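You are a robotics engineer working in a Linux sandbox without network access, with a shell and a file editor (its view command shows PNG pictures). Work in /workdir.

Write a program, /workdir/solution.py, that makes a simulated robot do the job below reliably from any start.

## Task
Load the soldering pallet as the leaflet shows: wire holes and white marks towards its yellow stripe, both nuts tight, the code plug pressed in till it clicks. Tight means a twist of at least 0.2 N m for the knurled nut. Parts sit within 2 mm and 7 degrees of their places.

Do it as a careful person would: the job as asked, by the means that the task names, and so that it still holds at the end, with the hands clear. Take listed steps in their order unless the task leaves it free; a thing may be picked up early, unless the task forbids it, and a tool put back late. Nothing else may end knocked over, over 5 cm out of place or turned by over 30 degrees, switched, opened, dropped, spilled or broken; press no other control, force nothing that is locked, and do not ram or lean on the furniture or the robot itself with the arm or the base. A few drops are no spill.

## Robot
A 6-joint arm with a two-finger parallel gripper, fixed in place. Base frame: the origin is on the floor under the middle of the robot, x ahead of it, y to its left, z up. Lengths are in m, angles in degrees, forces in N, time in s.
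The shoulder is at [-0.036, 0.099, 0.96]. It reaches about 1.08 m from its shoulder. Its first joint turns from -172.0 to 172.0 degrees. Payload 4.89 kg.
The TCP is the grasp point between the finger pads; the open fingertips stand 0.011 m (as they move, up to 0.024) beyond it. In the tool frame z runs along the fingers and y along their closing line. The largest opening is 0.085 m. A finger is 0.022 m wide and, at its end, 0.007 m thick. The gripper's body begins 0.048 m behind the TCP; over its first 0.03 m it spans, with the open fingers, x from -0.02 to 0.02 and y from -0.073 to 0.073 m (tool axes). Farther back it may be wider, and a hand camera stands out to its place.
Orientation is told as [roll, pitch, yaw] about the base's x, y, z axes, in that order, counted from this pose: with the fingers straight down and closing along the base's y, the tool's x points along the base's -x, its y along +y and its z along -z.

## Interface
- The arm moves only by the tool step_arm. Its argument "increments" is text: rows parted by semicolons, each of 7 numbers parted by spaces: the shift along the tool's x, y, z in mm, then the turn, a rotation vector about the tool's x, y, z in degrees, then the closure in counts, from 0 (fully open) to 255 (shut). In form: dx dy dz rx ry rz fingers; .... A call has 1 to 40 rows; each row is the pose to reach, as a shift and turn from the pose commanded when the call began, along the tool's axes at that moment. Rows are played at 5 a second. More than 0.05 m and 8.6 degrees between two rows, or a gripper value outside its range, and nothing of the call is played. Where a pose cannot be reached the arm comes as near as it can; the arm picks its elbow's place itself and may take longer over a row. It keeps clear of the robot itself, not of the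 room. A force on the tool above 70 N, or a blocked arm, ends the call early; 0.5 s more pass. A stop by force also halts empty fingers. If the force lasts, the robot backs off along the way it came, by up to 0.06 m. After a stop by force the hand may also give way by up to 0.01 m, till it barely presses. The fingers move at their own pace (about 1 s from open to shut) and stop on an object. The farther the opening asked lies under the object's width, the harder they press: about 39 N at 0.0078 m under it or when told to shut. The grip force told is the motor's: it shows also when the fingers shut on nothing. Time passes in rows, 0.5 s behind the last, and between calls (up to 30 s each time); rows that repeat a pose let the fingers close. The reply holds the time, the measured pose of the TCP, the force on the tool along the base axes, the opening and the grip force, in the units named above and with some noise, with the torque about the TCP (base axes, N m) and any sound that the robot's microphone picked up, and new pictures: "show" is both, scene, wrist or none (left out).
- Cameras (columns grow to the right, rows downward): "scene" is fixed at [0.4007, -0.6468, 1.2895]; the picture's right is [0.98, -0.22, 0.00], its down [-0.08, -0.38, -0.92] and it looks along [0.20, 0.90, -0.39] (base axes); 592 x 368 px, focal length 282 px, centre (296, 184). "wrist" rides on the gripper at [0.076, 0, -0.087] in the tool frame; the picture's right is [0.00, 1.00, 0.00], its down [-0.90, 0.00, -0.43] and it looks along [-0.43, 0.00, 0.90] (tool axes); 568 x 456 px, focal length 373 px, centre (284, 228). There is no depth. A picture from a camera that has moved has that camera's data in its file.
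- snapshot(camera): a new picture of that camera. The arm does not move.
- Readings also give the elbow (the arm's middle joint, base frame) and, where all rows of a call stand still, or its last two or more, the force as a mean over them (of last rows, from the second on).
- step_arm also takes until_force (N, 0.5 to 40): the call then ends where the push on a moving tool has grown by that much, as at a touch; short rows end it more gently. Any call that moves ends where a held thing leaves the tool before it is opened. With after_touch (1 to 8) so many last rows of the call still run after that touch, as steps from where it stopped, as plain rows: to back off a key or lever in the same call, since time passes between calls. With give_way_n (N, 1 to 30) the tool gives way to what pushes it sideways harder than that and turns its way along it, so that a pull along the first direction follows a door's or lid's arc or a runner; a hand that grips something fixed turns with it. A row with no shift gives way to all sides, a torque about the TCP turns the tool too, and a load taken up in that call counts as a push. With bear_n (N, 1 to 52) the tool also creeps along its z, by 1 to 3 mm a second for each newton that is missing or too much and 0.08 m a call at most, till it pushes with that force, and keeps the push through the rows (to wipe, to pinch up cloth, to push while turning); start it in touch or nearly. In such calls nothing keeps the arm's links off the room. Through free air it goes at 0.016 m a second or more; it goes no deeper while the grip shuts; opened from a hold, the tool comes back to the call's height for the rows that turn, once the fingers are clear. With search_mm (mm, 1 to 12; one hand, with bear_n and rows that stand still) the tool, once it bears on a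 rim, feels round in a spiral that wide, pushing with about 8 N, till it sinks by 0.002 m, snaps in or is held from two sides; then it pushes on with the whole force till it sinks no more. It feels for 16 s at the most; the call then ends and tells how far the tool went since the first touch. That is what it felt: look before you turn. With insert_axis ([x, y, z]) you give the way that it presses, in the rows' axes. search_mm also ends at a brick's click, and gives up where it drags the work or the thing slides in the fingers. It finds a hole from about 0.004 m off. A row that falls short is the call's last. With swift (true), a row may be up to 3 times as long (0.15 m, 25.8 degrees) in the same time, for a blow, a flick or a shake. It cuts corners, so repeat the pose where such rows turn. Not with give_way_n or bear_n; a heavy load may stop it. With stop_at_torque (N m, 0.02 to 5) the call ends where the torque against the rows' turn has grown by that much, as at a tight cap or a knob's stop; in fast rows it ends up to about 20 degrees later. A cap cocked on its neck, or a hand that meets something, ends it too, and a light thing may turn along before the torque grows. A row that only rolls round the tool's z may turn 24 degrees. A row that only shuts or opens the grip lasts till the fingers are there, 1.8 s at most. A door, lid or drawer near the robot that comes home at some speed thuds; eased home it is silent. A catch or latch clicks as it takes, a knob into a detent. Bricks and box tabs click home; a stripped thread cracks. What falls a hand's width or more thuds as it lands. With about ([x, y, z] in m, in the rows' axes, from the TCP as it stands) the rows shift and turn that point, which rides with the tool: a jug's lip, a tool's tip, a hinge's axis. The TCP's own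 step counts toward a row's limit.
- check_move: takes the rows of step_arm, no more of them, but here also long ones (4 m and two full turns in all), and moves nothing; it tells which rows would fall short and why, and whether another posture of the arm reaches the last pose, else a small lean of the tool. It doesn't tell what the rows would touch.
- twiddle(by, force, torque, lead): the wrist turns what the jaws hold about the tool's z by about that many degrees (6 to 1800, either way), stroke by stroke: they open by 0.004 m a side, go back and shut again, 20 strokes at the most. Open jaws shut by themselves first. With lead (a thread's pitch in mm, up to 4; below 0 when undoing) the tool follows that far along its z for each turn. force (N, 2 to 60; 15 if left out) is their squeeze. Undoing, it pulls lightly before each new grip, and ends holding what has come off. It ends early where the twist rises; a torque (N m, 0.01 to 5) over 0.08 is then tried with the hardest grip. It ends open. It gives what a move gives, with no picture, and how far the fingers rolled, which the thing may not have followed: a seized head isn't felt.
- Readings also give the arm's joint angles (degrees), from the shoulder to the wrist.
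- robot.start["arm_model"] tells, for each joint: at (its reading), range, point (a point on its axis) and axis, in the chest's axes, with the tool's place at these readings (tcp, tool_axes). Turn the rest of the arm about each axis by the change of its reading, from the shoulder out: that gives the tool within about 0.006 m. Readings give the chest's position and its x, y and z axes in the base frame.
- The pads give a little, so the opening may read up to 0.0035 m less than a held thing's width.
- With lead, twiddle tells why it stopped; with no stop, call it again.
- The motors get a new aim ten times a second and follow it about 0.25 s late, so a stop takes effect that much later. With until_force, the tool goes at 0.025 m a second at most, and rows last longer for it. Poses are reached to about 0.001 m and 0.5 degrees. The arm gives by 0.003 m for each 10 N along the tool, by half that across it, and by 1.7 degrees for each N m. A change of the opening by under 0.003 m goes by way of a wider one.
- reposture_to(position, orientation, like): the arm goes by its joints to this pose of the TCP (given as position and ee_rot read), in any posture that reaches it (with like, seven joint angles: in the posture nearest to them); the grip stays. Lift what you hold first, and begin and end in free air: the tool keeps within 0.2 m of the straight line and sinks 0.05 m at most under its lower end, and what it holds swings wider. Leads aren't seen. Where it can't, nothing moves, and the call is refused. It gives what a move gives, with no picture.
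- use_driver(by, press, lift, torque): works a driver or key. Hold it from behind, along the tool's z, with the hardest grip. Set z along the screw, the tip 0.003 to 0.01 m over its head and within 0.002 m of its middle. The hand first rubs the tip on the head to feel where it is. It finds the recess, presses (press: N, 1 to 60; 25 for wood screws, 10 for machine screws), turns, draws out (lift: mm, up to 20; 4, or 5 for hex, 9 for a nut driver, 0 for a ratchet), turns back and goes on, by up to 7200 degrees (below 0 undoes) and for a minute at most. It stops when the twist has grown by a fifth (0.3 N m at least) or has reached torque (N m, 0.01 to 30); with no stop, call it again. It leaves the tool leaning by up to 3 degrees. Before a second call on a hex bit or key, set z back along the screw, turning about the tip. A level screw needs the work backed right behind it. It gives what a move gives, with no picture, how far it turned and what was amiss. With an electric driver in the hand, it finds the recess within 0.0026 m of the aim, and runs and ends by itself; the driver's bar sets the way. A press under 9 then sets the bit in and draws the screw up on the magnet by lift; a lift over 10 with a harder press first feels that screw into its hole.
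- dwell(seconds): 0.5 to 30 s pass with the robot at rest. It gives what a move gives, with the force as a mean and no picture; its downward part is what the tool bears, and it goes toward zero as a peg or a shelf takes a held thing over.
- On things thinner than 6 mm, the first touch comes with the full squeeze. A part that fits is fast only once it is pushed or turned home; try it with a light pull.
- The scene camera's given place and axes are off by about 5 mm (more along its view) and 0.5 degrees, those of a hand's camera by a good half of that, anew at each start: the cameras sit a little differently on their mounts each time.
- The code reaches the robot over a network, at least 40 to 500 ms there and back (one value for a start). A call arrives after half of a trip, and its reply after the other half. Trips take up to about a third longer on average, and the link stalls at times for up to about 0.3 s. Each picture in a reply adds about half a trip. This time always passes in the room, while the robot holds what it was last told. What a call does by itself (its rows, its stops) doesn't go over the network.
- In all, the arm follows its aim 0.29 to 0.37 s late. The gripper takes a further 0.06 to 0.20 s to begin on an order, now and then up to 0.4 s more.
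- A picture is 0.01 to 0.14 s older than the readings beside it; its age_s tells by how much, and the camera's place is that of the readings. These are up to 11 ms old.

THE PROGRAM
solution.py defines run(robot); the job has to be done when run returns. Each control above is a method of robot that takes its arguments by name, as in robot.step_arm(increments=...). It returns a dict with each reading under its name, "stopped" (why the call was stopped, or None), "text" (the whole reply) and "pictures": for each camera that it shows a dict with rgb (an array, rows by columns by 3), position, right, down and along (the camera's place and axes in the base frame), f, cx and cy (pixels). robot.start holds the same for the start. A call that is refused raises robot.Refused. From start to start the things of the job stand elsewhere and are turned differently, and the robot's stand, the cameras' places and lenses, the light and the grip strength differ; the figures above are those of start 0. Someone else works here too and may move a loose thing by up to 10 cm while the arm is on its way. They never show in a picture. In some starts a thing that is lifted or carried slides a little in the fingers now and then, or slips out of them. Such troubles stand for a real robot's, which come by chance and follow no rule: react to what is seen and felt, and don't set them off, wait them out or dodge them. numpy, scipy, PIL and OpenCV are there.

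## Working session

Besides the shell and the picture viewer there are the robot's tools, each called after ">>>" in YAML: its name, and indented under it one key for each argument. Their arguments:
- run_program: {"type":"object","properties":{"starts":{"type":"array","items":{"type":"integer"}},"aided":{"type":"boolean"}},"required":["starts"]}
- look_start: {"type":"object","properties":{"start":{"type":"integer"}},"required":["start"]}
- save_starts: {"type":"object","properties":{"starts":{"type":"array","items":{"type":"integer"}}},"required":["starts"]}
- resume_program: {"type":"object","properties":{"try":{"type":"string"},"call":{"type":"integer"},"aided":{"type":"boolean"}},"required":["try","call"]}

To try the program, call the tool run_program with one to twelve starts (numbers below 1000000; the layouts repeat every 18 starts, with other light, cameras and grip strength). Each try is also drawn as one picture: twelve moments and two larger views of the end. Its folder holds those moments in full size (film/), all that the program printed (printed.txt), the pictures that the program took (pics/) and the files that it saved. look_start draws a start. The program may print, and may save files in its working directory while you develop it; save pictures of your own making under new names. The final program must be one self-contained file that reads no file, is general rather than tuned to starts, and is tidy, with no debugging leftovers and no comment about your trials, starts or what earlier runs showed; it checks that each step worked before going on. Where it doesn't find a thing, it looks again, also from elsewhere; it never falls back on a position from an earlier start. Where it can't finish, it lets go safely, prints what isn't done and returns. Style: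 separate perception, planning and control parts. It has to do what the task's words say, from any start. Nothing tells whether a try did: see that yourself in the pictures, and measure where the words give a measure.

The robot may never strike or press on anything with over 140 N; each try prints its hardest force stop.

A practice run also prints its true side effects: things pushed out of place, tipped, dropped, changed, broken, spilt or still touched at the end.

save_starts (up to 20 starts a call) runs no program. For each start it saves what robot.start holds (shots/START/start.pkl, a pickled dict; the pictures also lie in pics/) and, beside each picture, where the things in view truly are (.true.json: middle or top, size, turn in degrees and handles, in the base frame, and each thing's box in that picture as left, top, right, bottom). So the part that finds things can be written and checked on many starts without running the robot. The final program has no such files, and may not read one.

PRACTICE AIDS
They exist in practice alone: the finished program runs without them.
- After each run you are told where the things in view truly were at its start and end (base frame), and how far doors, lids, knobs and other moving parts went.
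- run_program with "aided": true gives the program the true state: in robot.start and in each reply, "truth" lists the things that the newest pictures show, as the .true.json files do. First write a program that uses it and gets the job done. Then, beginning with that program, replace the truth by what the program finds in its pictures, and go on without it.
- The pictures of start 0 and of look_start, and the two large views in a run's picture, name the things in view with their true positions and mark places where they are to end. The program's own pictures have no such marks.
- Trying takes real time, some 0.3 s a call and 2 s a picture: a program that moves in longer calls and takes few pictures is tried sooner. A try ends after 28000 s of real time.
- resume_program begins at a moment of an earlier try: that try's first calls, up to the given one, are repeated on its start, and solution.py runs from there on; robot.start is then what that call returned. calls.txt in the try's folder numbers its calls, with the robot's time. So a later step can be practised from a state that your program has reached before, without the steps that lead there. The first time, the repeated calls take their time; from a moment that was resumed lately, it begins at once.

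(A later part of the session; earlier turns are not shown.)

```bash
cd /workdir; cat dev/src/50_grip.py
```

```text
# ---- Grips ---------------------------------------------------------------------------

# For each part: the axes that the fingers may close along, and how far the tool may lean
# while the part goes into the pallet.
HANDLING = {TERMINAL: ((1, 0), 25), RELAY: ((1, 0), 25), BOARD: ((0, 1), 25),
            BAR: ((1, 2), 25), NUT: ((1,), 1), PLUG: ((1,), 55)}
STEEPEST = 73.0             # the farthest that the tool is ever tilted
PLAYS = (7 * MM, 4 * MM, 2.5 * MM)      # how far each open finger may stand off from a part
RISES = np.array([0, 3, 7, 12, 19, 28, 42, 60]) * MM
WOUND_BACK = -150.0         # the last joint's angle before a nut's first turn


@dataclass
class Grips:
    """Tool poses in a part's frame, the width that each closes on, and how poorly it holds."""
    tools: np.ndarray
    widths: np.ndarray
    costs: np.ndarray
    skims: np.ndarray       # whether the fingertips first feel for the surface under the part


def pinches(shape, index, rotation):
    """Yields the ways to pinch a part across one of its axes, with the tool turned so.

    Each is the fingertips' place, the share of the part's side that they hold, and a cost."""
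    size = np.ptp(shape.bulk.corners, axis=0)
    face, margin = np.minimum(size, 0.07), 2 * MM if shape is BOARD else 1.5 * MM
    face[[0, index] if shape.round else index] = 0
    counts = np.clip(np.ceil(face / (0.4 * MM)), 1, 30)
    contacts = np.stack(np.meshgrid(*[(np.arange(n) - (n - 1) / 2) * side / n
                                      for side, n in zip(face, counts)]), axis=-1).reshape(-1, 3)
    across, _, along = (contacts @ rotation).T
    tips = np.r_[np.arange(along.max(), along.min() + margin, -max(MM, np.ptp(along) / 16)),
                 along.max() + np.array([0.4, 1, 2, 3, 4.5]) * MM]
    for tip, aside in product(tips, np.array([0, -4, 4, -8, 8]) * MM * max(1, face.max() / 0.05)):
        held = (np.abs(across - aside) < 0.011 - margin) & (np.abs(tip - along - 0.019) < 0.019 - margin)
        if held.sum() > 2 and tip - along.min() < (0.2 if shape is BAR else 0.05):
            off_centre = np.linalg.norm(contacts[held, :2].mean(axis=0)) / (0.012 + 0.1 * face.max())
            place = shape.bulk.sphere[0] + rotation @ [aside, 0, tip]
            place[index] = shape.middle[index]
            yield place, held.mean(), (off_centre ** 2 + 12 * abs(aside)
                                       + 0.3 * ramp(tip - along.min(), 0.008, 0.0))


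def skim(rotation):
    """Like a pinch, for a board that lies flat: the fingertips' lowest corner is at its face.

    The tool has to lean a little for that, as upright fingertips ride up onto the board."""
    down = np.sign(rotation[2, 2]) * Z
    slope = rotation[:, 0] @ down
    place = BOARD.middle - 0.8 * MM * down - 0.011 * np.sign(slope) * rotation[:, 0]
    return place, 0.1, 1.0 + 8 * abs(slope)


@lru_cache
def grips_of(shape):
    found, indices = [], HANDLING[shape][0]
    for index, side, tilt in product(indices, (1,) if shape.round else (1, -1), np.arange(0, 360, 7.5)):
        closing, width = side * np.eye(3)[index], (shape.high - shape.low)[index]
        forward = turn(closing, tilt) @ (-Y if index == 2 else -Z)
        rotation = np.column_stack([np.cross(closing, forward), closing, forward])
        ways = [(*way, False) for way in pinches(shape, index, rotation)]
        if shape is BOARD and 0.96 < abs(forward[2]) < 0.995:
            ways.append((*skim(rotation), True))
        found += [(pose(rotation, tip - fingertip(width) * forward), width, share,
                   cost + 0.4 * (index != indices[0]), skims) for tip, share, cost, skims in ways]
    tools, widths, shares, costs, skims = map(np.array, zip(*found))
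    return Grips(tools, widths, costs - 0.8 * np.log(shares / shares.max()), skims)


def fitting_costs(shape):
    """How poorly each grip suits putting the part into its place. A nut is held on its axis."""
    tools = grips_of(shape).tools
    lean = angle(tools[:, :3, 2], -Z)
    centred = (np.linalg.norm(tools[:, :2, 3], axis=1) < 0.5 * MM) | (shape is not NUT)
    return np.where(centred & (lean < HANDLING[shape][1]), lean / 25, np.inf)


def way_out(tools):
    """The direction nearest to straight up in which open fingers slide off a part."""
    closing = tools[..., :3, 1]
    return unit(Z - closing[..., 2:] * closing)


def drag_out(tools):
    """The level move that draws a finger out from under a part that has been let go."""
    closing = tools[..., :3, 1]
    return -0.035 * unit(closing * [1, 1, 0]) * np.sign(closing[..., 2:]) * (np.abs(closing[..., 2:]) > 0.25)


def lowest_of_hand(tools, gap, ups=Z):
    """The height of the hand's lowest point at each tool pose, along `ups`."""
    spheres = hand_spheres(round(gap, 4))
    local = np.sum(tools[:, :3, :3] * ups[..., None], axis=1)
    lowest = [(some @ spheres[:, :3].T - spheres[:, 3]).min(axis=1)
              for some in np.array_split(local, 1 + len(local) // 500)]
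    return np.concatenate(lowest) + np.sum(tools[:, :3, 3] * ups, axis=1)


def tilt_cost(tilt):
    return np.where(tilt < STEEPEST, 0.5 * (tilt / 45) ** 2 + ramp(tilt, 55, STEEPEST), np.inf)


def tightness(room, wanted=3 * MM):
    return np.where(room > 0.15 * MM, 1.5 * ramp(room, wanted, 0) ** 2, np.inf)


@lru_cache
def lay_downs(shape):
    """For each way to lie and each grip: the cost of setting the part down so, and its rotation.

    The part may lean when it is let go, as long as it then falls the right way. It may lean
    farther where the upper finger can pull it over."""
    grips, options = grips_of(shape), []
    weighed = shape.corners - shape.bulk.sphere[0]
    for up in shape.rests:
        back = -grips.tools[:, :3, 2]
        sides = np.array([side for side in BOX_RESTS if abs(side @ up) < 0.5])
        towards = sides[np.argmax(back @ sides.T, axis=1)]

        def leaning(lean):
            ups = np.cos(np.radians(lean)) * up + np.sin(np.radians(lean)) * towards
            return ups, -(ups @ weighed.T).min(axis=1)

        costs, best = np.full(len(back), np.inf), np.zeros((len(back), 3))
        heights = np.array([leaning(lean)[1] for lean in range(91)])
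        tipping = np.cumprod(heights > np.maximum.accumulate(heights) - 0.03 * MM, axis=0).sum(axis=0) - 5
        tipping += 15 * (shape is BAR) * (np.abs(grips.tools[:, :3, 1] @ up) > 0.9)
        for lean in range(0, 75, 5):
            ups = leaning(lean)[0]
            tilt, lift = angle(back, ups), np.zeros(len(back))
            fall = heights[lean] - heights[0]
            stable = (lean < tipping - 6) & (tilt < STEEPEST) & (fall < (0.03 if shape is BOARD else 0.008))
            for width in np.unique(grips.widths[stable]):
                mine = stable & (grips.widths == width)
                lift[mine] = lowest_of_hand(grips.tools[mine], width + 2 * PLAYS[-1], ups[mine])
            room = lift - (ups @ shape.corners.T).min(axis=1)
            cost = np.where(stable, tilt_cost(tilt) + tightness(room)
                            + 0.3 * (lean > 0) + 4 * (lean / np.maximum(tipping, 1)) ** 2, np.inf)
            best[cost < costs], costs = ups[cost < costs], np.minimum(cost, costs)
        options.append((up, costs, best))
    return options


def ranked(costs, surcharge, batch=60):
    """Yields (total, index) from the least total up; surcharges are worked out only as needed."""
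    order, waiting = np.argsort(costs), []
    order = order[np.isfinite(costs[order])]
    for first in range(0, len(order), batch):
        some = order[first:first + batch]
        waiting = sorted(waiting + [entry for entry in zip(costs[some] + surcharge(some), some)
                                    if np.isfinite(entry[0])])
        while waiting and waiting[0][0] <= costs[some[-1]]:
            yield waiting.pop(0)
    yield from waiting


def spots_for(shape, up, surfaces):
    """The poses with that direction up that are free on the surfaces, and the room to spare."""
    turns = pose(turn(Z, np.arange(0.0, 360, 15)) @ turn_onto(up, Z)) @ pose(position=-shape.middle)
    turns[:, 2, 3] -= apply(turns[0], shape.corners)[:, 2].min()
    along = np.linspace(-1, 1, 21) * shape.high[0] if shape is BAR else np.zeros(1)
    needed = (shape.high[1] if shape is BAR else shape.radius) + 0.006 + 0.012 * (np.abs(along) < 0.02)
    ends, spare = [], []
    for surface, T in product(surfaces, turns):
        poses = shifted(T, surface.spots)
        room = (surface.space(apply(poses, shape.middle + np.outer(along, X))) - needed).min(axis=1)
        ends.append(poses[room > 0])
        spare.append(room[room > 0])
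    return np.concatenate(ends), np.concatenate(spare)


def slots_for(up, things):
    """The poses of a level board on free rails of the board rest, and the room to spare."""
    turns = pose(turn(Z, np.array([0.0, 180.0])) @ turn_onto(up, Z), BOARD.middle)
    ends = np.reshape([thing.pose @ shifted(turns, [x * MM, 0, BOARD_REST.high[2]])
                       for thing, x in product(things, REST_SLOTS) if thing.shape is BOARD_REST],
                      (-1, 4, 4)) @ pose(position=-BOARD.middle)
    others = obstacles_of([thing for thing in things if thing.shape is not BOARD_REST])
    spare = clearance(apply(ends, BOARD.spots.points), 0.0, others, 0.03) - 4 * MM
    return ends[spare > 0], spare[spare > 0]


@dataclass
class Plan:
    """How a part is picked up, and where it is let go."""
    cost: float
    start: np.ndarray           # the part's pose now
    grip: np.ndarray            # the tool's pose in the part's frame
    width: float
    skims: bool
    play: float                 # how far the fingers stand off before they close
    end: np.ndarray = None      # the part's pose when it is let go
    end_play: float = PLAYS[0]
    pallet: np.ndarray = None   # the pallet's pose, if the part is let go in its place


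class Planner:
    """Chooses grips, and places to set parts down, among the things on the table."""

    def __init__(self, mover, fixed):
        self.mover, self.fixed = mover, fixed
        self.failures = []      # tool poses at which picking up went wrong

    def access(self, tools, widths, things, part=None, plays=PLAYS):
        """The cost of getting the fingers in and out at these poses, and the play to do it with."""
        costs, chosen = np.full(len(tools), np.inf), np.zeros(len(tools))
        around, own = obstacles_of(things) + self.fixed, obstacles_of([part] if part else [])
        for width in np.unique(widths):
            floor = lowest_of_hand(tools, width)
            mine = np.flatnonzero((widths == width) & (floor > TABLE))
            shut = self.mover.room(tools[mine], width, around + [floor_at(TABLE - 0.005)], far=0.006)
            mine, shut = mine[shut > 0], shut[shut > 0]
            paths = shifted(tools[mine, None], RISES[:, None] * way_out(tools[mine])[:, None])
            for play in plays if len(mine) else ():
                room = self.mover.room(paths, width + 2 * play, around + own, far=0.006)
                room = room.reshape(len(mine), -1).min(axis=1)
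                lowest = np.minimum(floor[mine], lowest_of_hand(tools[mine], width + 2 * play))
                cost = (tightness(lowest - TABLE) + tightness(np.minimum(room, shut))
                        + 0.3 * ramp(room, 0.006, 0.003) + 10 * (plays[0] - play))
                better = cost < costs[mine]
                costs[mine[better]], chosen[mine[better]] = cost[better], play
        return costs, chosen

    def failures_at(self, part):
        return sum(np.linalg.norm(T[:3, 3] - part.centre) < 0.035 for T in self.failures)

    def _bad_memories(self, tools):
        """For each tool pose, how often picking up went wrong at much the same pose."""
        return sum((distance(tools, T) < 8 * MM) & (angle(tools[:, :3, 2], T[:3, 2]) < 12)
                   & (np.abs(tools[:, :3, 1] @ T[:3, 1]) > 0.93) for T in self.failures)

    def _pickups(self, part, things, grip_costs, grip_surcharge=np.zeros_like):
        """Yields the grip's index and the plan of each way to pick a part up, the best first."""
        grips, T = grips_of(part.shape), part.pose
        if part.shape.round:
            T = T @ pose(turn(Z, np.degrees(np.arctan2(T[2, 1], T[2, 0]))))
        starts, usable = T @ part.shape.twins, np.flatnonzero(np.isfinite(grip_costs))
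        tools = (starts[:, None] @ grips.tools[usable]).reshape(-1, 4, 4)
        index, plays = np.tile(usable, len(starts)), np.zeros(len(tools))
        joints, reachable, _ = self.mover.kinematics.solve(tools)
        costs = (grips.costs[index] + grip_costs[index] + tilt_cost(angle(tools[:, :3, 2], -Z))
                 + 0.1 * (joints[:, 5] / 180) ** 2 + 1.5 * self._bad_memories(tools)
                 + np.where(reachable, 0, np.inf))

        def surcharge(some):
            cost = grip_surcharge(index[some]).astype(float)
            open_ = some[np.isfinite(cost)]
            extra, plays[open_] = self.access(tools[open_], grips.widths[index[open_]], things, part)
            cost[np.isfinite(cost)] += extra
            return cost

        for cost, n in ranked(costs, surcharge):
            i = index[n]
            yield i, Plan(cost, starts[n // len(usable)], grips.tools[i], grips.widths[i],
                          grips.skims[i], plays[n])

    def direct(self, part, place, pallet, things):
        """A plan that takes the part straight to its place, or None."""
        grips, goal = grips_of(part.shape), place.on(pallet)
        ends = goal @ part.shape.twins[::2 if part.shape.round else 1]
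        around, arrivals = near(things, goal[:3, 3], 0.25), {}
        best_roll, weight = (WOUND_BACK, 3.0) if part.shape is NUT else (0.0, 0.2)

        def arrival(indices):
            new = np.setdiff1d(indices, list(arrivals)).astype(int)
            tools = (ends[:, None] @ grips.tools[new]).reshape(-1, 4, 4)
            costs, plays = self.access(tools, np.tile(grips.widths[new], len(ends)), around,
                                       plays=PLAYS[1:])
            costs += weight * ((self.mover.kinematics.solve(tools)[0][:, 5] - best_roll) / 180) ** 2
            for column, i in enumerate(new):
                row = costs[column::len(new)].argmin()
                arrivals[i] = costs[column::len(new)][row], ends[row], plays[column::len(new)][row]
            return np.array([arrivals[i][0] for i in indices])

        for i, plan in self._pickups(part, things, fitting_costs(part.shape), arrival):
            return replace(plan, end=arrivals[i][1], end_play=arrivals[i][2], pallet=pallet.pose)
        return None

    def around_nut(self, nut, things):
        """A plan that grips a nut where it is, so as to turn it; or None."""
        return next((plan for _, plan in self._pickups(nut, things, fitting_costs(NUT))), None)

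    def aside(self, part, things, surfaces):
        """A plan that sets the part down on a free surface, as upright as it can; or None."""
        options = lay_downs(part.shape)
        costs = np.array([cost + angle(up, Z) / 12 for up, cost, _ in options])
        tried = []
        for i, plan in self._pickups(part, things, costs.min(axis=0)):
            if any(turn_between(plan.grip, other) < 1 for other in tried):
                continue
            tried.append(plan.grip)
            up = options[costs[:, i].argmin()][2][i]
            berth = self.berth(Thing(part.shape, plan.start), plan.grip, plan.width, up, things, surfaces)
            if berth:
                return replace(plan, end=berth[0], end_play=berth[1])
            if len(tried) > 12:
                break
        return None

    def berth(self, part, grip, width, up, things, surfaces):
        """A free place for a part that is let go with that direction up: its pose and the play.

        A board that is about level goes on the board rest if it can, where it is easy to grip."""
        choose = partial(self._best_berth, part, grip, width, things)
        level = part.shape is BOARD and abs(up[2]) > 0.9
        on_rest = choose(*slots_for(np.sign(up[2]) * Z, things)) if level else None
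        return on_rest or choose(*spots_for(part.shape, up, surfaces))

    def _best_berth(self, part, grip, width, things, ends, spare):
        if not len(ends):
            return None
        tools = ends @ grip
        joints, reachable, _ = self.mover.kinematics.solve(tools)
        far = np.linalg.norm((ends[:, :3, 3] - self.mover.kinematics.shoulder)[:, :2], axis=1)
        costs = (2 * ramp(spare, 0.025, 0) ** 2 + 2 * distance(ends, part.pose)
                 + 2 * ramp(far, 0.8, 0.95) + 0.5 * ramp(np.abs(joints[:, 4] - 90), 40, 70)
                 + self.mover.effort(part.pose @ grip, tools) / 300 + np.where(reachable, 0, np.inf))
        costs[np.argsort(costs)[1500:]] = np.inf
        plays, drags = np.zeros(len(ends)), drag_out(tools)
        room = lowest_of_hand(tools[:1], width)[0] - apply(ends[0], part.shape.corners)[:, 2].min()
        least = min(tightness(room), 1.5)

        def surcharge(some):
            access = partial(self.access, widths=np.full(len(some), width), things=things,
                             plays=PLAYS[-1:] if drags.any() else PLAYS)
            cost, plays[some] = access(tools[some])
            for share in (0.5, 1.0) if drags.any() else ():
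                cost = np.maximum(cost, access(shifted(tools[some], share * drags[some]))[0])
            return cost - least

        return next(((ends[i], plays[i]) for _, i in ranked(costs, surcharge)), None)
```

```bash
cd /workdir; cat dev/src/70_skills.py
```

```text
CRUISE = TABLE + 0.045      # the hand stays above this on its way, in case a thing has been moved
SQUEEZE = 8 * MM            # how far under a part's width the fingers are told to close
PITCH = 1.0 * MM            # of the studs' thread
THREAD_START = 6.0 * MM     # how far over its seat a nut meets the thread
SLACK = 0.7 * MM            # how far over its seat a nut waits till both are on
SNUG, TIGHT, FIRM = 0.14, 0.22, 0.35    # twists of a nut in N m: on the bar, enough, and aimed at
NUT_WIDTH = 2 * NUT.high[0]
ROLL_RANGE = 168.0          # how far the last joint is turned either way


class Worker:
    """The robot's skills: going, looking, picking up, setting down and fitting."""

    def __init__(self, robot, scene):
        self.arm, self.scene, self.camera = Arm(robot), scene, Camera()
        self.mover = Mover(Kinematics(robot.start))
        scene_camera = pose(position=robot.start["pictures"]["scene"]["position"])
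        self.fixed = [Obstacle(scene_camera, np.full(3, 0.05))]
        self.planner = Planner(self.mover, self.fixed)
        self.held = self.plan = None    # the part in the fingers, in the tool frame, and its plan

    # ---- Going and looking

    def obstacles(self):
        floor = floor_at(CRUISE if self.scene.leaflets else TABLE + 0.3)
        return obstacles_of(self.scene.things) + self.fixed + [floor]

    def route(self, goal):
        load = apply(self.held.pose, self.held.shape.edges.points[::4]) if self.held else None
        gap = max(self.arm.gap, self.arm.opening)
        return self.mover.route(self.arm.aim, goal, gap, self.obstacles(), load)

    def travel(self, goal):
        for _ in range(3):
            rows = self.route(goal)
            if rows is None:
                break
            if self.arm.play(rows):
                return
            if self.arm.reply["stopped"]:
                self.check_grip()
                raise Setback("the arm was stopped on its way")
        raise Setback("there is no free way for the arm")

    def rise(self):
        """Takes the open hand up, clear of the things."""
        self.arm.slide(shifted(self.arm.aim, RISES[-1] * way_out(self.arm.aim)), 0.012)

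    def view(self):
        return View(self.arm.picture(), self.arm.pose, self.arm.gap, self.camera)

    def look(self, target, directions, reach, above=8.0, costs=0.0):
        """A view of the target along the cheapest of the directions that can be had; or None."""
        self.arm.opening = FULL_GAP
        tools = np.array([self.mover.viewpoints(target, way, reach, above) for way in directions])
        costs = (np.reshape(costs, (-1, 1)) + 0.3 * self.mover.effort(self.arm.aim, tools)
                 + angle(tools[..., :3, 2], -Z)).ravel()
        tools, obstacles = tools.reshape(-1, 4, 4), self.obstacles()

        def blocked(some):
            return np.where(self.mover.room(tools[some], FULL_GAP, obstacles) > 4 * MM, 0, np.inf)

        for _, i in islice(ranked(costs, blocked), 12):
            if self.route(tools[i]) is not None:
                self.travel(tools[i])
                return self.view()
        return None

    def look_around(self, thing, count, views=(), slant=33):
        """The given views of a thing and so many more, from directions far apart."""
        reach = 0.27 if thing.shape.radius > 0.1 else 0.185
        angles = np.array(list(product(np.arange(0, 360, 20), (slant, slant - 18, slant + 12))))
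        directions = np.array([looking(*pair) for pair in angles])
        points = apply(thing.pose, thing.shape.bulk.corners)
        screens = near(self.scene.without(thing), thing.centre, reach)
        hidden = np.array([np.mean(np.any([other.hides(points, thing.centre - reach * way)
                                           for other in screens], axis=0)) for way in directions])
        views = list(views)
        for _ in range(count):
            apart = np.min([np.full(len(directions), 55.0)]
                           + [angle(directions, thing.centre - view.eye) for view in views], axis=0)
            costs = 150 * hidden - 3 * apart + 2 * np.abs(angles[:, 1] - slant)
            view = self.look(thing.centre, directions, reach, costs=costs)
            views += [view] if view else []
        if not views:
            raise Setback(f"the {thing.shape.name} can't be looked at")
        return views

    def follow_pallet(self, views):
        if not self.scene.follow_pallet(views, [self.carried()] if self.held else []):
            raise Setback("the pallet is no longer where it was")

    # ---- Holding

    def carried(self):
        """The held part, at its place in the room."""
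        return replace(self.held, pose=self.arm.pose @ self.held.pose)

    def holding(self):
        return self.arm.gap > self.plan.width - SQUEEZE / 2

    def check_grip(self):
        if self.held and not self.holding():
            raise Setback(f"the {self.held.shape.name} has slipped out of the fingers")

    def check_hold(self):
        """Looks how the part sits in the fingers. Gives the view."""
        view = self.view()
        self.check_grip()
        fit = find_in_hand(self.held, view)
        if fit.edges > 0.5:
            self.held.pose = fit.pose
        return view

    def tool_for(self, part_pose, rise=0.0):
        return shifted(part_pose, rise * Z) @ inverse(self.held.pose)

    def reach_down(self, tool, part):
        """Lowers the open fingers round a part, ready to stop at a touch."""
        arm, out = self.arm, way_out(tool)
        arm.settle(shifted(tool, RISES[-1] * out), within=MM)
        if arm.feel(shifted(tool, 2 * MM * out), 4 * MM) and distance(arm.pose, tool) > 3 * MM:
            raise Setback(f"the fingers met something on the way to the {part.shape.name}")
        arm.settle(tool, within=0.35 * MM)

    def skim(self, width):
        """Closes the fingers along the surface that a flat part lies on."""
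        arm = self.arm
        arm.set_opening(width + 2 * PLAYS[-1])
        arm.feel(shifted(arm.aim, -5 * MM * way_out(arm.aim)), 1.2 * MM, 2.5)
        arm.bear(4)
        arm.opening = width - SQUEEZE
        arm.bear(4)
        arm.ease_off()

    def grasp(self, part, plan):
        """Closes the fingers on the part that they are round."""
        arm = self.arm
        if plan.skims:
            self.skim(plan.width)
        else:
            arm.set_opening(plan.width - SQUEEZE)
        if not -SQUEEZE / 2 < arm.gap - plan.width < 1.5 * MM:
            arm.set_opening(plan.width + 2 * plan.play)
            raise Setback(f"the fingers didn't close on the {part.shape.name} as they should")
        planned, measured = inverse(plan.grip), inverse(arm.pose) @ plan.start
        self.held = Thing(part.shape, shifted(planned, (measured - planned)[:3, 3] * [1, 0, 1]), part.merit)
        self.plan = plan
        self.scene.loose.remove(part)

    def lift(self):
        """Lifts the held part clear of the things. One that is stuck is let go."""
        arm, name = self.arm, self.held.shape.name
        start, out = arm.aim, way_out(arm.aim)
        if arm.feel(shifted(start, 0.02 * out), force=7):
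            self.check_grip()
            self.let_go(self.plan.play)
            raise Setback(f"the {name} didn't come free")
        arm.slide(shifted(start, RISES[-1] * out), 0.012)
        self.check_grip()

    def pick_up(self, part, plan):
        tool = plan.start @ plan.grip
        self.arm.opening = plan.width + 2 * plan.play
        try:
            self.travel(shifted(tool, RISES[-1] * way_out(tool)))
            if not still_there(part, [self.view()], self.scene.screens(part), 2.5 * MM):
                raise Setback(f"the {part.shape.name} is no longer where it was")
            self.reach_down(tool, part)
            self.grasp(part, plan)
            self.lift()
        except Setback:
            self.planner.failures.append(tool)
            raise

    def let_go(self, play):
        """Opens the fingers, and notes the part as lying there. Gives the part."""
        part, self.held = self.carried(), None
        self.scene.loose.append(part)
        self.arm.set_opening(self.plan.width + 2 * play)
        return part

    def set_down(self, end, play):
        """Lowers the held part onto a surface and lets go. Gives the part."""
        arm = self.arm
        self.travel(self.tool_for(end, RISES[-1]))
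        self.check_hold()
        touched = (arm.feel(self.tool_for(end, 8 * MM))
                   or arm.feel(self.tool_for(end, -8 * MM), 1.2 * MM, 2.5))
        self.check_grip()
        if not touched:
            raise Setback("there was nothing to set the part down on")
        arm.slide(shifted(arm.aim, 0.4 * MM * Z))
        part = self.let_go(play)
        part.pose = toppled(part)
        if drag_out(arm.aim).any():
            arm.feel(shifted(arm.aim, drag_out(arm.aim) + MM * Z), force=8)
        self.rise()
        return part

    # ---- Fitting

    def bring_to(self, place):
        """Carries the held part to just over its place. Gives its pose when seated."""
        arm, scene = self.arm, self.scene
        twin = inverse(self.plan.pallet) @ self.plan.end
        high = max(place.entry + 0.02, CRUISE + 0.02 - self.plan.end[2, 3])
        self.travel(self.tool_for(scene.pallet.pose @ twin, high))
        self.follow_pallet([self.check_hold()])
        seat = scene.pallet.pose @ twin
        if place.shape is NUT and angle(self.held.pose[:3, 2], -Z) > 3:
            raise Setback("the nut has turned in the fingers")
        if arm.feel(self.tool_for(seat, place.entry + 5 * MM), 4 * MM):
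            self.check_grip()
            raise Setback(f"something is in the way of the {place.shape.name}")
        self.check_hold()
        arm.settle(self.tool_for(seat, place.entry + 3 * MM))
        return seat

    def height_over(self, seat):
        """How far the held part is above that pose."""
        return self.carried().pose[2, 3] - seat[2, 3]

    def touch_down(self, seat, force=4.0):
        """Lowers the held part till it meets something. Gives its height over the seat."""
        depth = self.height_over(seat) + 3 * MM
        self.arm.feel(shifted(self.arm.aim, -depth * Z), 1.2 * MM, force)
        self.check_grip()
        return self.height_over(seat)

    def push(self, force, **options):
        """Pushes the held part down, and eases off again."""
        self.arm.bear(force, **options)
        self.arm.ease_off()
        self.check_grip()

    def lower_into(self, place, seat):
        """Lowers the held part, feeling for the opening. True if it went in."""
        first = self.touch_down(seat)
        entered = max(3.5 * MM, first - 0.6 * place.entry)
        if first > 1.2 * MM:
            self.push(8)
        for limit in (entered - MM, entered):
            if self.height_over(seat) > limit:
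                self.push(10, search_mm=4)
        return self.height_over(seat) < entered

    def start_nut(self, place, seat):
        """Turns the held nut onto its stud. True if it then withstands a light pull."""
        arm = self.arm
        self.touch_down(seat, force=3.0)
        angles = np.arange(8.0, min(ROLL_RANGE - arm.roll, 321), 8)
        arm.play([turned(arm.aim, turn(-Z, by), self.carried().centre) for by in angles], bear_n=3)
        arm.slide(shifted(arm.aim, MM * Z))
        caught = arm.feel(shifted(arm.aim, 6 * MM * Z), 1.2 * MM, 4.0)
        self.check_grip()
        if not caught:
            return False
        arm.aim = arm.pose.copy()
        error = THREAD_START - PITCH * angles[-1] / 360 - self.height_over(seat)
        self.held.pose = inverse(arm.pose) @ shifted(self.carried().pose, error * Z)
        return True

    def press_in(self, place, seat):
        """Presses the held plug into its socket till it clicks. True if it is in the socket."""
        arm, clicks = self.arm, self.arm.clicks
        if self.touch_down(seat) > place.entry - 2 * MM:
            arm.bear(8, search_mm=3)
        for force in (8, 12, 16, 20):
            if arm.clicks == clicks and self.height_over(seat) > -3 * MM:
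                arm.bear(force)
        arm.ease_off()
        self.check_grip()
        self.held.fast = arm.clicks > clicks
        return self.held.fast or self.height_over(seat) < place.entry - 3 * MM

    def fit(self, place):
        """Puts the held part into its place and lets go. Gives the part."""
        insert = {NUT: self.start_nut, PLUG: self.press_in}.get(place.shape, self.lower_into)
        for _ in range(2):
            seat = self.bring_to(place)
            if insert(place, seat):
                part = self.let_go(self.plan.end_play)
                if place.shape is NUT:
                    self.run_down(part, seat)
                self.rise()
                return part
            self.lift()
        raise Setback(f"the {place.shape.name} doesn't go in")

    # ---- Making fast

    def reach_nut(self, nut):
        """Puts the open fingers round a nut that is on its stud."""
        plan = self.planner.around_nut(nut, self.scene.without(nut))
        if not plan:
            raise Setback("the fingers can't get at the nut")
        tool, before = plan.start @ plan.grip, self.scene.pallet.pose
        self.arm.opening = plan.width + 2 * plan.play
        self.travel(shifted(tool, RISES[-1] * Z))
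        self.follow_pallet([self.view()])
        self.reach_down(self.scene.pallet.pose @ inverse(before) @ tool, nut)

    def stroke(self, by, torque, step=23.0):
        """Winds the open fingers back, grips the nut, turns it and lets go.

        Gives how far the fingers rolled, and whether the twist rose to that torque."""
        arm = self.arm
        if arm.roll + by > ROLL_RANGE:
            arm.spin(max(ROLL_RANGE - by, -ROLL_RANGE) - arm.roll)
        arm.set_opening(0.0)
        gripped = abs(arm.gap - NUT_WIDTH) < 3 * MM
        rolled = arm.spin(min(by, ROLL_RANGE - arm.roll), step, stop_at_torque=torque) if gripped else 0
        resisted = "torque" in str(arm.reply["stopped"])
        arm.set_opening(NUT_WIDTH + 8 * MM)
        if not gripped:
            raise Setback("the nut is not between the fingers")
        return rolled, resisted

    def screw(self, nut, seat, by):
        """Turns the nut between the open fingers so far down, or till it meets the bar. True then."""
        arm = self.arm
        arm.settle(shifted(arm.aim, (seat[2, 3] + 3.5 * MM + fingertip(NUT_WIDTH) - arm.aim[2, 3]) * Z), MM)
        strokes = int(np.ceil(by / (2 * ROLL_RANGE)))
        for _ in range(strokes):
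            rolled, resisted = self.stroke(by / strokes, SNUG)
            nut.pose = shifted(nut.pose, -PITCH * rolled / 360 * Z)
            if resisted:
                return True
        return False

    def run_down(self, nut, seat):
        """Turns the nut between the open fingers down its stud, but leaves it loose.

        Tightened alone, it would lever the bar's other end up off its stud."""
        self.screw(nut, seat, 360 * (nut.pose[2, 3] - seat[2, 3] - SLACK) / PITCH)

    def tighten(self, nut, seat):
        """Turns a nut home. If the fingers slip before it is firm, tests that it is tight."""
        self.reach_nut(nut)
        tight = self.screw(nut, seat, 1300) and (
            self.stroke(200, FIRM, step=8)[1] or any(self.stroke(40, TIGHT, step=8)[1] for _ in range(3)))
        self.rise()
        if not tight:
            raise Setback("the nut doesn't get tight")
        nut.pose = seat

    def press_home(self, plug, seat):
        """Presses on the plug's top with shut fingers. True if it clicks or is all the way in."""
        arm, clicks = self.arm, self.arm.clicks
        top = apply(seat, PLUG.high[2] * Z)
        tools = pose(turn(Z, np.arange(0.0, 360, 30)) @ turn(X, 180.0), top + fingertip(0) * Z)
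        tool = tools[np.argmin(self.mover.effort(arm.aim, tools))]
        arm.opening = 0.0
        self.travel(shifted(tool, (plug.pose[2, 3] - seat[2, 3] + 0.02) * Z))
        if arm.feel(shifted(tool, -3 * MM * Z), 1.5 * MM):
            for force in (10, 20, 30):
                if arm.clicks == clicks:
                    arm.bear(force)
        home = arm.clicks > clicks or abs(arm.pose[2, 3] - tool[2, 3]) < MM
        arm.ease_off()
        self.rise()
        return home
```

```bash
cd /workdir; cat dev/src/10_shapes.py | sed -n 1,224p; cat dev/src/15_hand.py
```

```text
# ---- Solids --------------------------------------------------------------------------

@dataclass
class Prism:
    """A convex solid: an outline (counter-clockwise) drawn out along the z of its frame."""
    outline: np.ndarray
    low: float
    high: float
    paint: str
    frame: np.ndarray

    @property
    def flat(self):
        """Whether this is only a painted patch."""
        return self.high - self.low < 0.2 * MM

    def ring(self, z):
        return apply(self.frame, np.c_[self.outline, np.full(len(self.outline), z)])

    def faces(self):
        """Corners and outward normal of the top, the bottom and the sides."""
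        top, bottom, up = self.ring(self.high), self.ring(self.low), self.frame[:3, 2]
        faces = [(top, up), (bottom[::-1], -up)]
        for i in range(len(top)):
            faces.append((np.array([bottom[i - 1], bottom[i], top[i], top[i - 1]]),
                          unit(np.cross(top[i] - top[i - 1], up))))
        return faces

    @cached_property
    def planes(self):
        normals = np.array([normal for _, normal in self.faces()])
        return normals, np.array([corners[0] @ normal for corners, normal in self.faces()])

    @cached_property
    def corners(self):
        return np.vstack([self.ring(self.low), self.ring(self.high)])

    @cached_property
    def sphere(self):
        centre = self.corners.mean(axis=0)
        return centre, np.linalg.norm(self.corners - centre, axis=1).max()

    def depth(self, points):
        """How far points lie inside the solid; below zero outside."""
        normals, offsets = self.planes
        return (offsets - points @ normals.T).min(axis=-1)

    def blocks(self, points, eye):
        """Whether the solid stands between each point and the eye."""
        normals, offsets = self.planes
        room, rate = offsets - 0.15 * MM - points @ normals.T, (eye - points) @ normals.T
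        share = room / np.where(np.abs(rate) < 1e-12, 1e-12, rate)
        enter = np.where(rate < 0, share, 0.0).max(axis=-1)
        return enter < np.where(rate > 0, share, 1.0).min(axis=-1)


def block(xs, ys, zs, paint, frame=pose()):
    """A box, from its extents in millimetres."""
    outline = np.array([(xs[0], ys[0]), (xs[1], ys[0]), (xs[1], ys[1]), (xs[0], ys[1])])
    return Prism(outline * MM, zs[0] * MM, zs[1] * MM, paint, frame)


def disc(x, y, diameter, zs, paint, frame=pose()):
    """A cylinder, from its measures in millimetres."""
    around = np.linspace(0, 2 * np.pi, 24 if diameter > 10 else 12, endpoint=False)
    outline = np.c_[np.cos(around), np.sin(around)] * diameter / 2 + (x, y)
    return Prism(outline * MM, zs[0] * MM, zs[1] * MM, paint, frame)


def coat(z, layer=1):
    """The extent of a patch of paint on a face at that height."""
    return z - 0.02, z + 0.05 * layer


FRONT = pose(turn(X, 90.0))     # for patches on a -y face: x, then z, then -y
UNDER = pose(turn(X, 180.0))    # for patches on an underside: x, then -y, then -z


@dataclass
class Spots:
    """Small pieces of a surface."""
    points: np.ndarray
    normals: np.ndarray
    areas: np.ndarray
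    paints: np.ndarray


@dataclass
class Edges:
    """Points on edges, with the normals of the two faces that meet there."""
    points: np.ndarray
    tangents: np.ndarray
    normals: np.ndarray
    paints: np.ndarray


class Shape:
    """What a kind of thing looks like, and the ways that it can lie."""

    def __init__(self, name, prisms, spacing, rests=(Z,), round_=False, two_way=False):
        self.name, self.prisms, self.spacing = name, prisms, spacing * MM
        self.rests, self.round = np.array(rests, float), round_
        self.twins = pose(turn(Z, np.arange(0.0, 360, 15 if round_ else 180 if two_way else 360)))
        self.solids = [prism for prism in prisms if not prism.flat]
        self.bulk = self.solids[0]
        self.corners = np.vstack([solid.corners for solid in self.solids])
        self.low, self.high = self.corners.min(axis=0), self.corners.max(axis=0)
        self.middle = (self.low + self.high) / 2
        self.radius = np.linalg.norm(self.corners - self.middle, axis=1).max()

    def _bare(self, points, owner):
        bare = np.ones(len(points), bool)
        for prism in self.prisms:
            if prism is not owner:
                bare &= prism.depth(points) < 0
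        return bare

    @cached_property
    def spots(self):
        found = []
        for prism in self.prisms:
            for corners, normal in prism.faces()[:1 if prism.flat else None]:
                points, area = face_grid(corners, normal, self.spacing)
                for point in points[self._bare(points + 0.01 * MM * normal, prism)]:
                    found.append((point, normal, area, prism.paint))
        return Spots(*map(np.array, zip(*found)))

    @cached_property
    def edges(self):
        found = []
        for prism in self.prisms:
            top, bottom, faces = prism.ring(prism.high), prism.ring(prism.low), prism.faces()
            up, sides = faces[0][1], [normal for _, normal in faces[2:]]
            lines = []
            for i, side in enumerate(sides):
                lines.append((top[i - 1], top[i], up, up if prism.flat else side))
                if not prism.flat:
                    lines.append((bottom[i], bottom[i - 1], -up, side))
                    lines.append((top[i - 1], bottom[i - 1], side, sides[i - 1]))
            for a, b, first, second in lines:
                count = max(1, round(np.linalg.norm(b - a) / self.spacing))
                points = a + (b - a) * ((np.arange(count) + 0.5) / count)[:, None]
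                outside = points + 0.01 * MM * (first + second)
                for point in points[self._bare(outside, prism)]:
                    found.append((point, unit(b - a), (first, second), prism.paint))
        return Edges(*map(np.array, zip(*found)))

    def turn_between(self, A, B):
        """How differently two poses are turned, as far as that shows."""
        if self.round:
            return angle(A[:3, 2], B[:3, 2])
        return min(turn_between(A @ twin, B) for twin in self.twins)

    def nearest_rest(self, T):
        """Of the directions that the shape can lie with upwards, the steepest at that pose."""
        ups = self.rests @ T[:3, :3].T
        if self.round:
            ups[1] = unit(Z - T[2, 2] * T[:3, 2] + 1e-9 * X)
        return ups[np.argmin(angle(ups, Z))]

    def hides(self, points, eye):
        """Whether points in the shape's frame are hidden from the eye by the shape."""
        hidden = np.zeros(len(points), bool)
        rays = unit(points - eye)
        for solid in self.solids:
            centre, radius = solid.sphere
            near = (rays @ (centre - eye)) ** 2 > (centre - eye) @ (centre - eye) - radius ** 2
            if near.any():
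                hidden[near] |= solid.blocks(points[near], eye)
        return hidden


@dataclass(eq=False)
class Thing:
    """A shape at a place."""
    shape: Shape
    pose: np.ndarray
    merit: float = 0.0      # how well the pictures bear it out
    fast: bool = False      # a nut that is tight, or a plug that has clicked

    @property
    def doubtful(self):
        return self.merit < 1.35

    @property
    def centre(self):
        return apply(self.pose, self.shape.middle)

    @property
    def corners(self):
        return apply(self.pose, self.shape.corners)

    def hides(self, points, eye):
        back = inverse(self.pose)
        return self.shape.hides(apply(back, points), apply(back, eye))

    def lies_on(self, other):
        """Whether this thing is in the way of lifting the other."""
        spots = other.shape.spots
        hidden = self.hides(apply(other.pose, spots.points), other.centre + 5 * Z)
        upward = np.maximum(spots.normals @ other.pose[2, :3], 0) * spots.areas
        return self is not other and upward @ hidden > 25 * MM ** 2

    def depth(self, points):
        """How far points lie inside the thing; below zero outside."""
        local = apply(inverse(self.pose), points)
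        return np.max([solid.depth(local) for solid in self.shape.solids], axis=0)


def face_grid(corners, normal, spacing):
    """Evenly spread points on a convex face, and the area that each stands for."""
    along = unit(corners[1] - corners[0])
    axes = np.array([along, np.cross(normal, along)])
    flat = (corners - corners[0]) @ axes.T
    steps = []
    for low, high in zip(flat.min(axis=0), flat.max(axis=0)):
        count = max(1 if len(corners) == 4 else 2, round((high - low) / spacing))
        steps.append(low + (high - low) * (np.arange(count) + 0.5) / count)
    grid = np.array(list(product(*steps)))
    outline = (flat / MM).astype(np.float32)
    grid = grid[[cv2.pointPolygonTest(outline, tuple(point / MM), False) >= 0 for point in grid]]
    return corners[0] + grid @ axes, cv2.contourArea(outline) * MM ** 2 / len(grid)


# ---- The hand ------------------------------------------------------------------------

FULL_GAP = 0.0851
CAMERA_MOUNT = pose(turn(Y, -25.5) @ turn(Z, 90.0), [0.076, 0, -0.087])


def fingertip(gap):
    """How far the fingertips stand beyond the TCP; they swing back as they open."""
    link = 0.057
    return 0.0243 - 0.94 * (link - np.sqrt(link ** 2 - max(gap / 2 - 0.0046, 0) ** 2))


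def finger_boxes(gap):
    """Pad, back and knuckle of both fingers, as (low, high) corners in the tool frame."""
    tip, boxes = fingertip(gap), []
    for half_width, inner, outer, near, far in ((11, 0, 7.3, 0, 38), (8, 7, 13, 5, 40),
                                                (19.5, 0, 24, 38, 62)):
        for side in (-1, 1):
            ys = sorted(side * (gap / 2 + y * MM) for y in (inner, outer))
            boxes.append((np.array([-half_width * MM, ys[0], tip - far * MM]),
                          np.array([half_width * MM, ys[1], tip - near * MM])))
    return boxes


def box_spheres(low, high, spacing):
    """A box as spheres (x, y, z, radius): large ones that fill it, and points on its edges."""
    def grid(a, b):
        return np.array(list(product(*[np.linspace(p, q, int(np.ceil((q - p) / spacing - 1e-6)) + 1)
                                       for p, q in zip(a, b)])))
    low, high = np.asarray(low), np.asarray(high)
    radius = (high - low).min() / 2
    inner, outer = grid(low + radius, high - radius), grid(low, high)
    outer = outer[np.sum(np.isclose(outer, low) | np.isclose(outer, high), axis=1) >= 2]
    return np.vstack([np.c_[inner, np.full(len(inner), radius)], np.c_[outer, np.zeros(len(outer))]])


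@lru_cache(maxsize=200)
def hand_spheres(gap):
    """The hand as spheres in the tool frame, finest at the fingertips."""
    boxes = finger_boxes(gap) + [([-0.02, -0.037, -0.078], [0.02, 0.037, -0.048])]
    spheres = [box_spheres(low, high, spacing) for (low, high), spacing in
               zip(boxes, (0.0055, 0.0055, 0.009, 0.009, 0.02, 0.02, 0.025))]
    shut = 1 - gap / FULL_GAP
    link = np.linspace([gap / 2 + 0.0257, fingertip(gap) - 0.0574],
                       [0.062 - 0.0065 * shut ** 2, -0.094 + 0.024 * shut], 5)
    spheres += [[x, side * y, z, 0.007] for (y, z), x, side in product(link, (-0.008, 0.008), (-1, 1))]
    spheres += [[0, 0, z, 0.046] for z in np.arange(-0.105, -0.25, -0.027)]
    spheres += [[0.081, 0, -0.097, 0.024], [0.055, 0, -0.11, 0.016], [-0.04, 0, -0.105, 0.028]]
    return np.vstack(spheres)
```

```bash
cd /workdir; cat dev/src/12_things.py; cat dev/src/60_arm.py; ls runs/017_start85/pics | tail -3; ls runs/017_start94/pics | tail -3;  ls runs/017_start78/pics | tail -3
```

```text
# ---- The things, in millimetres; each part is drawn the way it goes into the pallet -------

TABLE = 0.74    # height of the table top, in metres
STATIONS = (-72, 0, 72)
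STUDS = ((-124, -5), (124, -5))
SOCKET = (122, 38)
BOX_RESTS = (Z, X, -X, Y, -Y, -Z)

PALLET = Shape("pallet", [
    block((-142, 142), (-52, 52), (8, 20), "brown"),
    block((-142, 142), (-52, 52), (0, 8), "grey"),
    block((-95.1, 95.1), (-48.6, -41.4), coat(20), "gold"),
    disc(*SOCKET, 16, coat(20), "red"), disc(*SOCKET, 8.4, coat(20, 2), "hole"),
    *[block((x - 7.2, x + 7.2), (0.5, 3.5), coat(20), "white") for x in STATIONS],
    *[disc(x + dx, y, 6.3, (20, 31), "metal")
      for x, dx, y in product(STATIONS, (-18.5, 18.5), (-27.5, 27.5))],
    *[disc(x + side * 18.5, side * 27.5, 3, (31, 40), "pin")
      for x, side in product(STATIONS, (-1, 1))],
    *[disc(*stud, 12, (20, 32.8), "metal") for stud in STUDS],
    *[disc(*stud, 5.6, (32.8, 52), "metal") for stud in STUDS]], spacing=5)

TERMINAL = Shape("screw terminal", [
    block((-11.35, 11.35), (-6, 6), (0, 16.6), "green"),
    *[block((x - 2.5, x + 2.5), (6.5, 13.5), coat(6), "bore", FRONT) for x in (-7.6, 0, 7.6)],
    *[disc(x, 0, 5.5, coat(0), "bore", UNDER) for x in (-7.6, 0, 7.6)],
    *[block((x - 0.5, x + 0.5), (-0.5, 0.5), (16.6, 22), "pin") for x in (-7.6, 0, 7.6)]],
    spacing=2, rests=BOX_RESTS)

RELAY = Shape("relay", [
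    block((-7.6, 7.6), (-9.4, 9.4), (0, 16.8), "blue"),
    block((-7.8, 7.8), (-9.7, -3.45), (8.9, 17.1), "white"),
    block((-6.85, 6.85), (-3.5, 8.6), coat(16.8), "black"),
    *[block((x - 0.5, x + 0.5), (y - 0.5, y + 0.5), (16.8, 22), "pin")
      for x, y in ((-6, 7.1), (6, 7.1), (-6, -5.1), (6, -5.1), (0, -7.1))]],
    spacing=2, rests=BOX_RESTS)

BOARD_HOLES = ((-18.5, -27.5, 6.5, 3.3), (18.5, 27.5, 6.5, 3.3), *[
    (x, y, 5, 2.2) for x, y in ((-7.6, -21), (0, -21), (7.6, -21), (-6, 21.95), (6, 21.95),
                                (-6, 9.75), (6, 9.75), (0, 7.75))])
BOARD = Shape("board", [
    block((-23.1, 23.1), (-32.1, 32.1), (0, 1.6), "green"),
    block((-11.15, 17.2), (-31, -28.05), coat(1.6), "gold"),
    *[disc(x, y, ring, coat(1.6), "gold") for x, y, ring, _ in BOARD_HOLES],
    *[disc(x, y, hole, coat(1.6, 2), "hole") for x, y, _, hole in BOARD_HOLES],
    *[disc(x, -y, hole, coat(0), "hole", UNDER) for x, y, _, hole in BOARD_HOLES]],
    spacing=3, rests=(Z, -Z))

BAR = Shape("clamp bar", [
    block((-136, 136), (-9, 9), (2, 12), "metal"),
    *[block((x - 17, x + 17), (-8, 8), (0, 2), "red") for x in STATIONS],
    *[disc(x, 0, 7, coat(12), "hole") for x in (-124, 124)],
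    *[disc(x, 0, 7, coat(-2), "hole", UNDER) for x in (-124, 124)]],
    spacing=4, rests=(Z, Y, -Y, -Z), two_way=True)

NUT = Shape("knurled nut", [
    disc(0, 0, 26, (4.8, 12.7), "gold"), disc(0, 0, 13.7, (0, 4.8), "gold"),
    disc(0, 0, 6.7, coat(12.7), "hole"), disc(0, 0, 7.4, coat(0), "hole", UNDER)],
    spacing=2, rests=(Z, X, -Z), round_=True)

PLUG = Shape("code plug", [disc(0, 0, 14.7, (11.5, 33.3), "red"), disc(0, 0, 5.8, (0, 11.5), "shank")],
             spacing=2, rests=(Z, X, -Z), round_=True)

LEAFLET = Shape("leaflet", [
    block((-210, 210), (0, 4), (0, 328), "sheet", pose(turn(X, -36.0))),
    block((-250, 250), (-45, -1), coat(0), "table"),
    *[block(xs, (0, 70), coat(0), "table") for xs in ((-250, -211), (211, 250))]], spacing=10)

BLOCKS = (
    Shape("clamp parts block", [block((-50, 50), (-145, 145), (0, 15), "grey")], 8, two_way=True),
    Shape("flat parts block", [block((-50, 50), (-95, 95), (0, 8), "grey")], 8, two_way=True))

REST_SLOTS = (-80, 0, 80)
BOARD_REST = Shape("board rest", [
    block((-110, 110), (-38, 38), (0, 4), "rest"),
    *[block((x + dx - 3, x + dx + 3), (-38, 38), (4, 13), "rest")
      for x, dx in product(REST_SLOTS, (-12, 12))]], spacing=6, two_way=True)

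FURNISHINGS = (
    *BLOCKS, BOARD_REST,
    Shape("plug carton", [block((-32, 32), (-20, 20), (0, 16), "white"),
                          block((-32, 32), (8.3, 20), coat(16), "green")], 4),
    Shape("board case", [block((-37.5, 37), (-26, 26), (0, 17), "black"),
                         block((-30.5, 30.5), (-17.5, 17.5), coat(17), "gold"),
                         block((-21, 22), (-15, 0), coat(17, 2), "white")], 4))


@dataclass(frozen=True)
class Place:
    """Where a part goes in the pallet, and how far above that it first meets something."""
    shape: Shape
    position: tuple
    entry: float

    def on(self, pallet):
        return pallet.pose @ pose(position=np.array(self.position) * MM)

    def takes(self, T, pallet):
        """Whether a part at that pose is in this place; a nut or the plug need not be fast yet."""
        x, y, z = (inverse(self.on(pallet)) @ T)[:3, 3]
        highest = self.entry - 0.5 * MM if self.shape.round else 2 * MM
        return (np.hypot(x, y) < 3 * MM and -3 * MM < z < highest
                and self.shape.turn_between(T, self.on(pallet)) < (10 if self.shape.round else 6))


TERMINAL_PLACES = tuple(Place(TERMINAL, (x, -21, 14), 6 * MM) for x in STATIONS)
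RELAY_PLACES = tuple(Place(RELAY, (x, 15, 14), 6 * MM) for x in STATIONS)
BOARD_PLACES = tuple(Place(BOARD, (x, 0, 31), 9 * MM) for x in STATIONS)
BAR_PLACE = Place(BAR, (0, -5, 32.6), 17.4 * MM)
NUT_PLACES = tuple(Place(NUT, (*stud, 44.6), 7.4 * MM) for stud in STUDS)
PLUG_PLACE = Place(PLUG, (*SOCKET, 8.5), 11.5 * MM)
PLACES = (*TERMINAL_PLACES, *RELAY_PLACES, *BOARD_PLACES, BAR_PLACE, *NUT_PLACES, PLUG_PLACE)


# ======================================================================================
# Control
# ======================================================================================

class Setback(Exception):
    """A step didn't work out; looking again and trying again may help."""


class Arm:
    """Turns poses into rows, and keeps track of the commanded and the measured pose."""

    def __init__(self, robot):
        self.robot, self.clicks = robot, 0
        self._read(robot.start)
        self.aim = self.pose.copy()
        self.opening = self.gap

    def _read(self, reply):
        self.reply = reply
        rotation = Rotation.from_euler("xyz", reply["ee_rot"], degrees=True).as_matrix()
        self.pose = pose(rotation @ np.diag([-1.0, 1.0, -1.0]), reply["position"])
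        self.gap = reply["finger_gap"]
        self.roll = reply["joint angles"][-1]
        self.clicks += any(word in str(reply.get("heard")) for word in ("click", "snap"))

    def _call(self, control, **arguments):
        try:
            self._read(getattr(self.robot, control)(**arguments))
        except self.robot.Refused as refusal:
            raise Setback(f"the robot refused a move ({refusal})") from None

    def _rows(self, poses):
        counts = int(np.clip(round(255 * (1 - self.opening / FULL_GAP)), 0, 255))
        steps = inverse(self.aim) @ np.asarray(poses)
        numbers = np.c_[steps[:, :3, 3] / MM,
                        Rotation.from_matrix(steps[:, :3, :3]).as_rotvec(degrees=True)]
        return "; ".join(" ".join(f"{v:.3f}" for v in row) + f" {counts}" for row in numbers)

    def play(self, poses, **options):
        """Runs through the poses. False if the robot stopped or fell short."""
        poses = np.asarray(poses)
        for first in range(0, len(poses), 40):
            rows = poses[first:first + 40]
            self._call("step_arm", increments=self._rows(rows), **options)
            if (self.reply["stopped"] or "bear_n" in options or distance(self.pose, rows[-1]) > 0.005
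                    or turn_between(self.pose, rows[-1]) > 2):
                self.aim = self.pose.copy()
                return False
            self.aim = rows[-1].copy()
        return True

    def slide(self, goal, step=0.02, spin=6.0, **options):
        """Moves in a straight line, in rows of the given length and turn."""
        count = int(np.ceil(max(distance(self.aim, goal) / step, turn_between(self.aim, goal) / spin, 1)))
        return self.play(blend(self.aim, goal, np.arange(1, count + 1) / count), **options)

    def feel(self, goal, step=3 * MM, force=4.0):
        """Moves slowly in a straight line. True if something was met on the way."""
        met = not self.slide(goal, step, until_force=force) and bool(self.reply["stopped"])
        if met and "blocked" in self.reply["stopped"]:
            raise Setback("the arm itself has met something")
        return met

    def settle(self, goal, within=0.3 * MM):
        """Takes out what is left between the measured pose and the goal, in free air."""
        for _ in range(3):
            if distance(self.pose, goal) < within and turn_between(self.pose, goal) < 0.3:
                break
            self.aim = self.pose.copy()
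            if not self.slide(goal, 0.01):
                break
        self.aim = self.pose.copy()

    def bear(self, force, **options):
        """Pushes straight down with that force."""
        self.play([self.aim] * 4, bear_n=force, insert_axis=list(-self.aim[2, :3]), **options)

    def ease_off(self):
        """Backs off upwards till the hand barely presses."""
        for _ in range(4):
            push = self.reply["wrist_force"][2]
            if push > 3:
                self.slide(shifted(self.aim, 0.33 * MM * push * Z))
            self.aim = self.pose.copy()

    def spin(self, by, step=23.0, **options):
        """Rolls the tool about its z, in rows of the given turn. Gives how far it rolled."""
        before, count = self.roll, int(abs(by) / step) + 1
        self.play(self.aim @ pose(turn(Z, np.r_[1:count + 1, count] * by / count)), **options)
        return self.roll - before

    def set_opening(self, opening):
        self.opening = float(np.clip(opening, 0, FULL_GAP))
        self.play([self.aim])

    def picture(self):
        self.play([self.aim], show="wrist")
        return self.reply["pictures"]["wrist"]


997_wrist.png
999_wrist.json
999_wrist.png
996_wrist.png
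999_wrist.json
999_wrist.png
274_wrist.png
276_wrist.json
276_wrist.png
```

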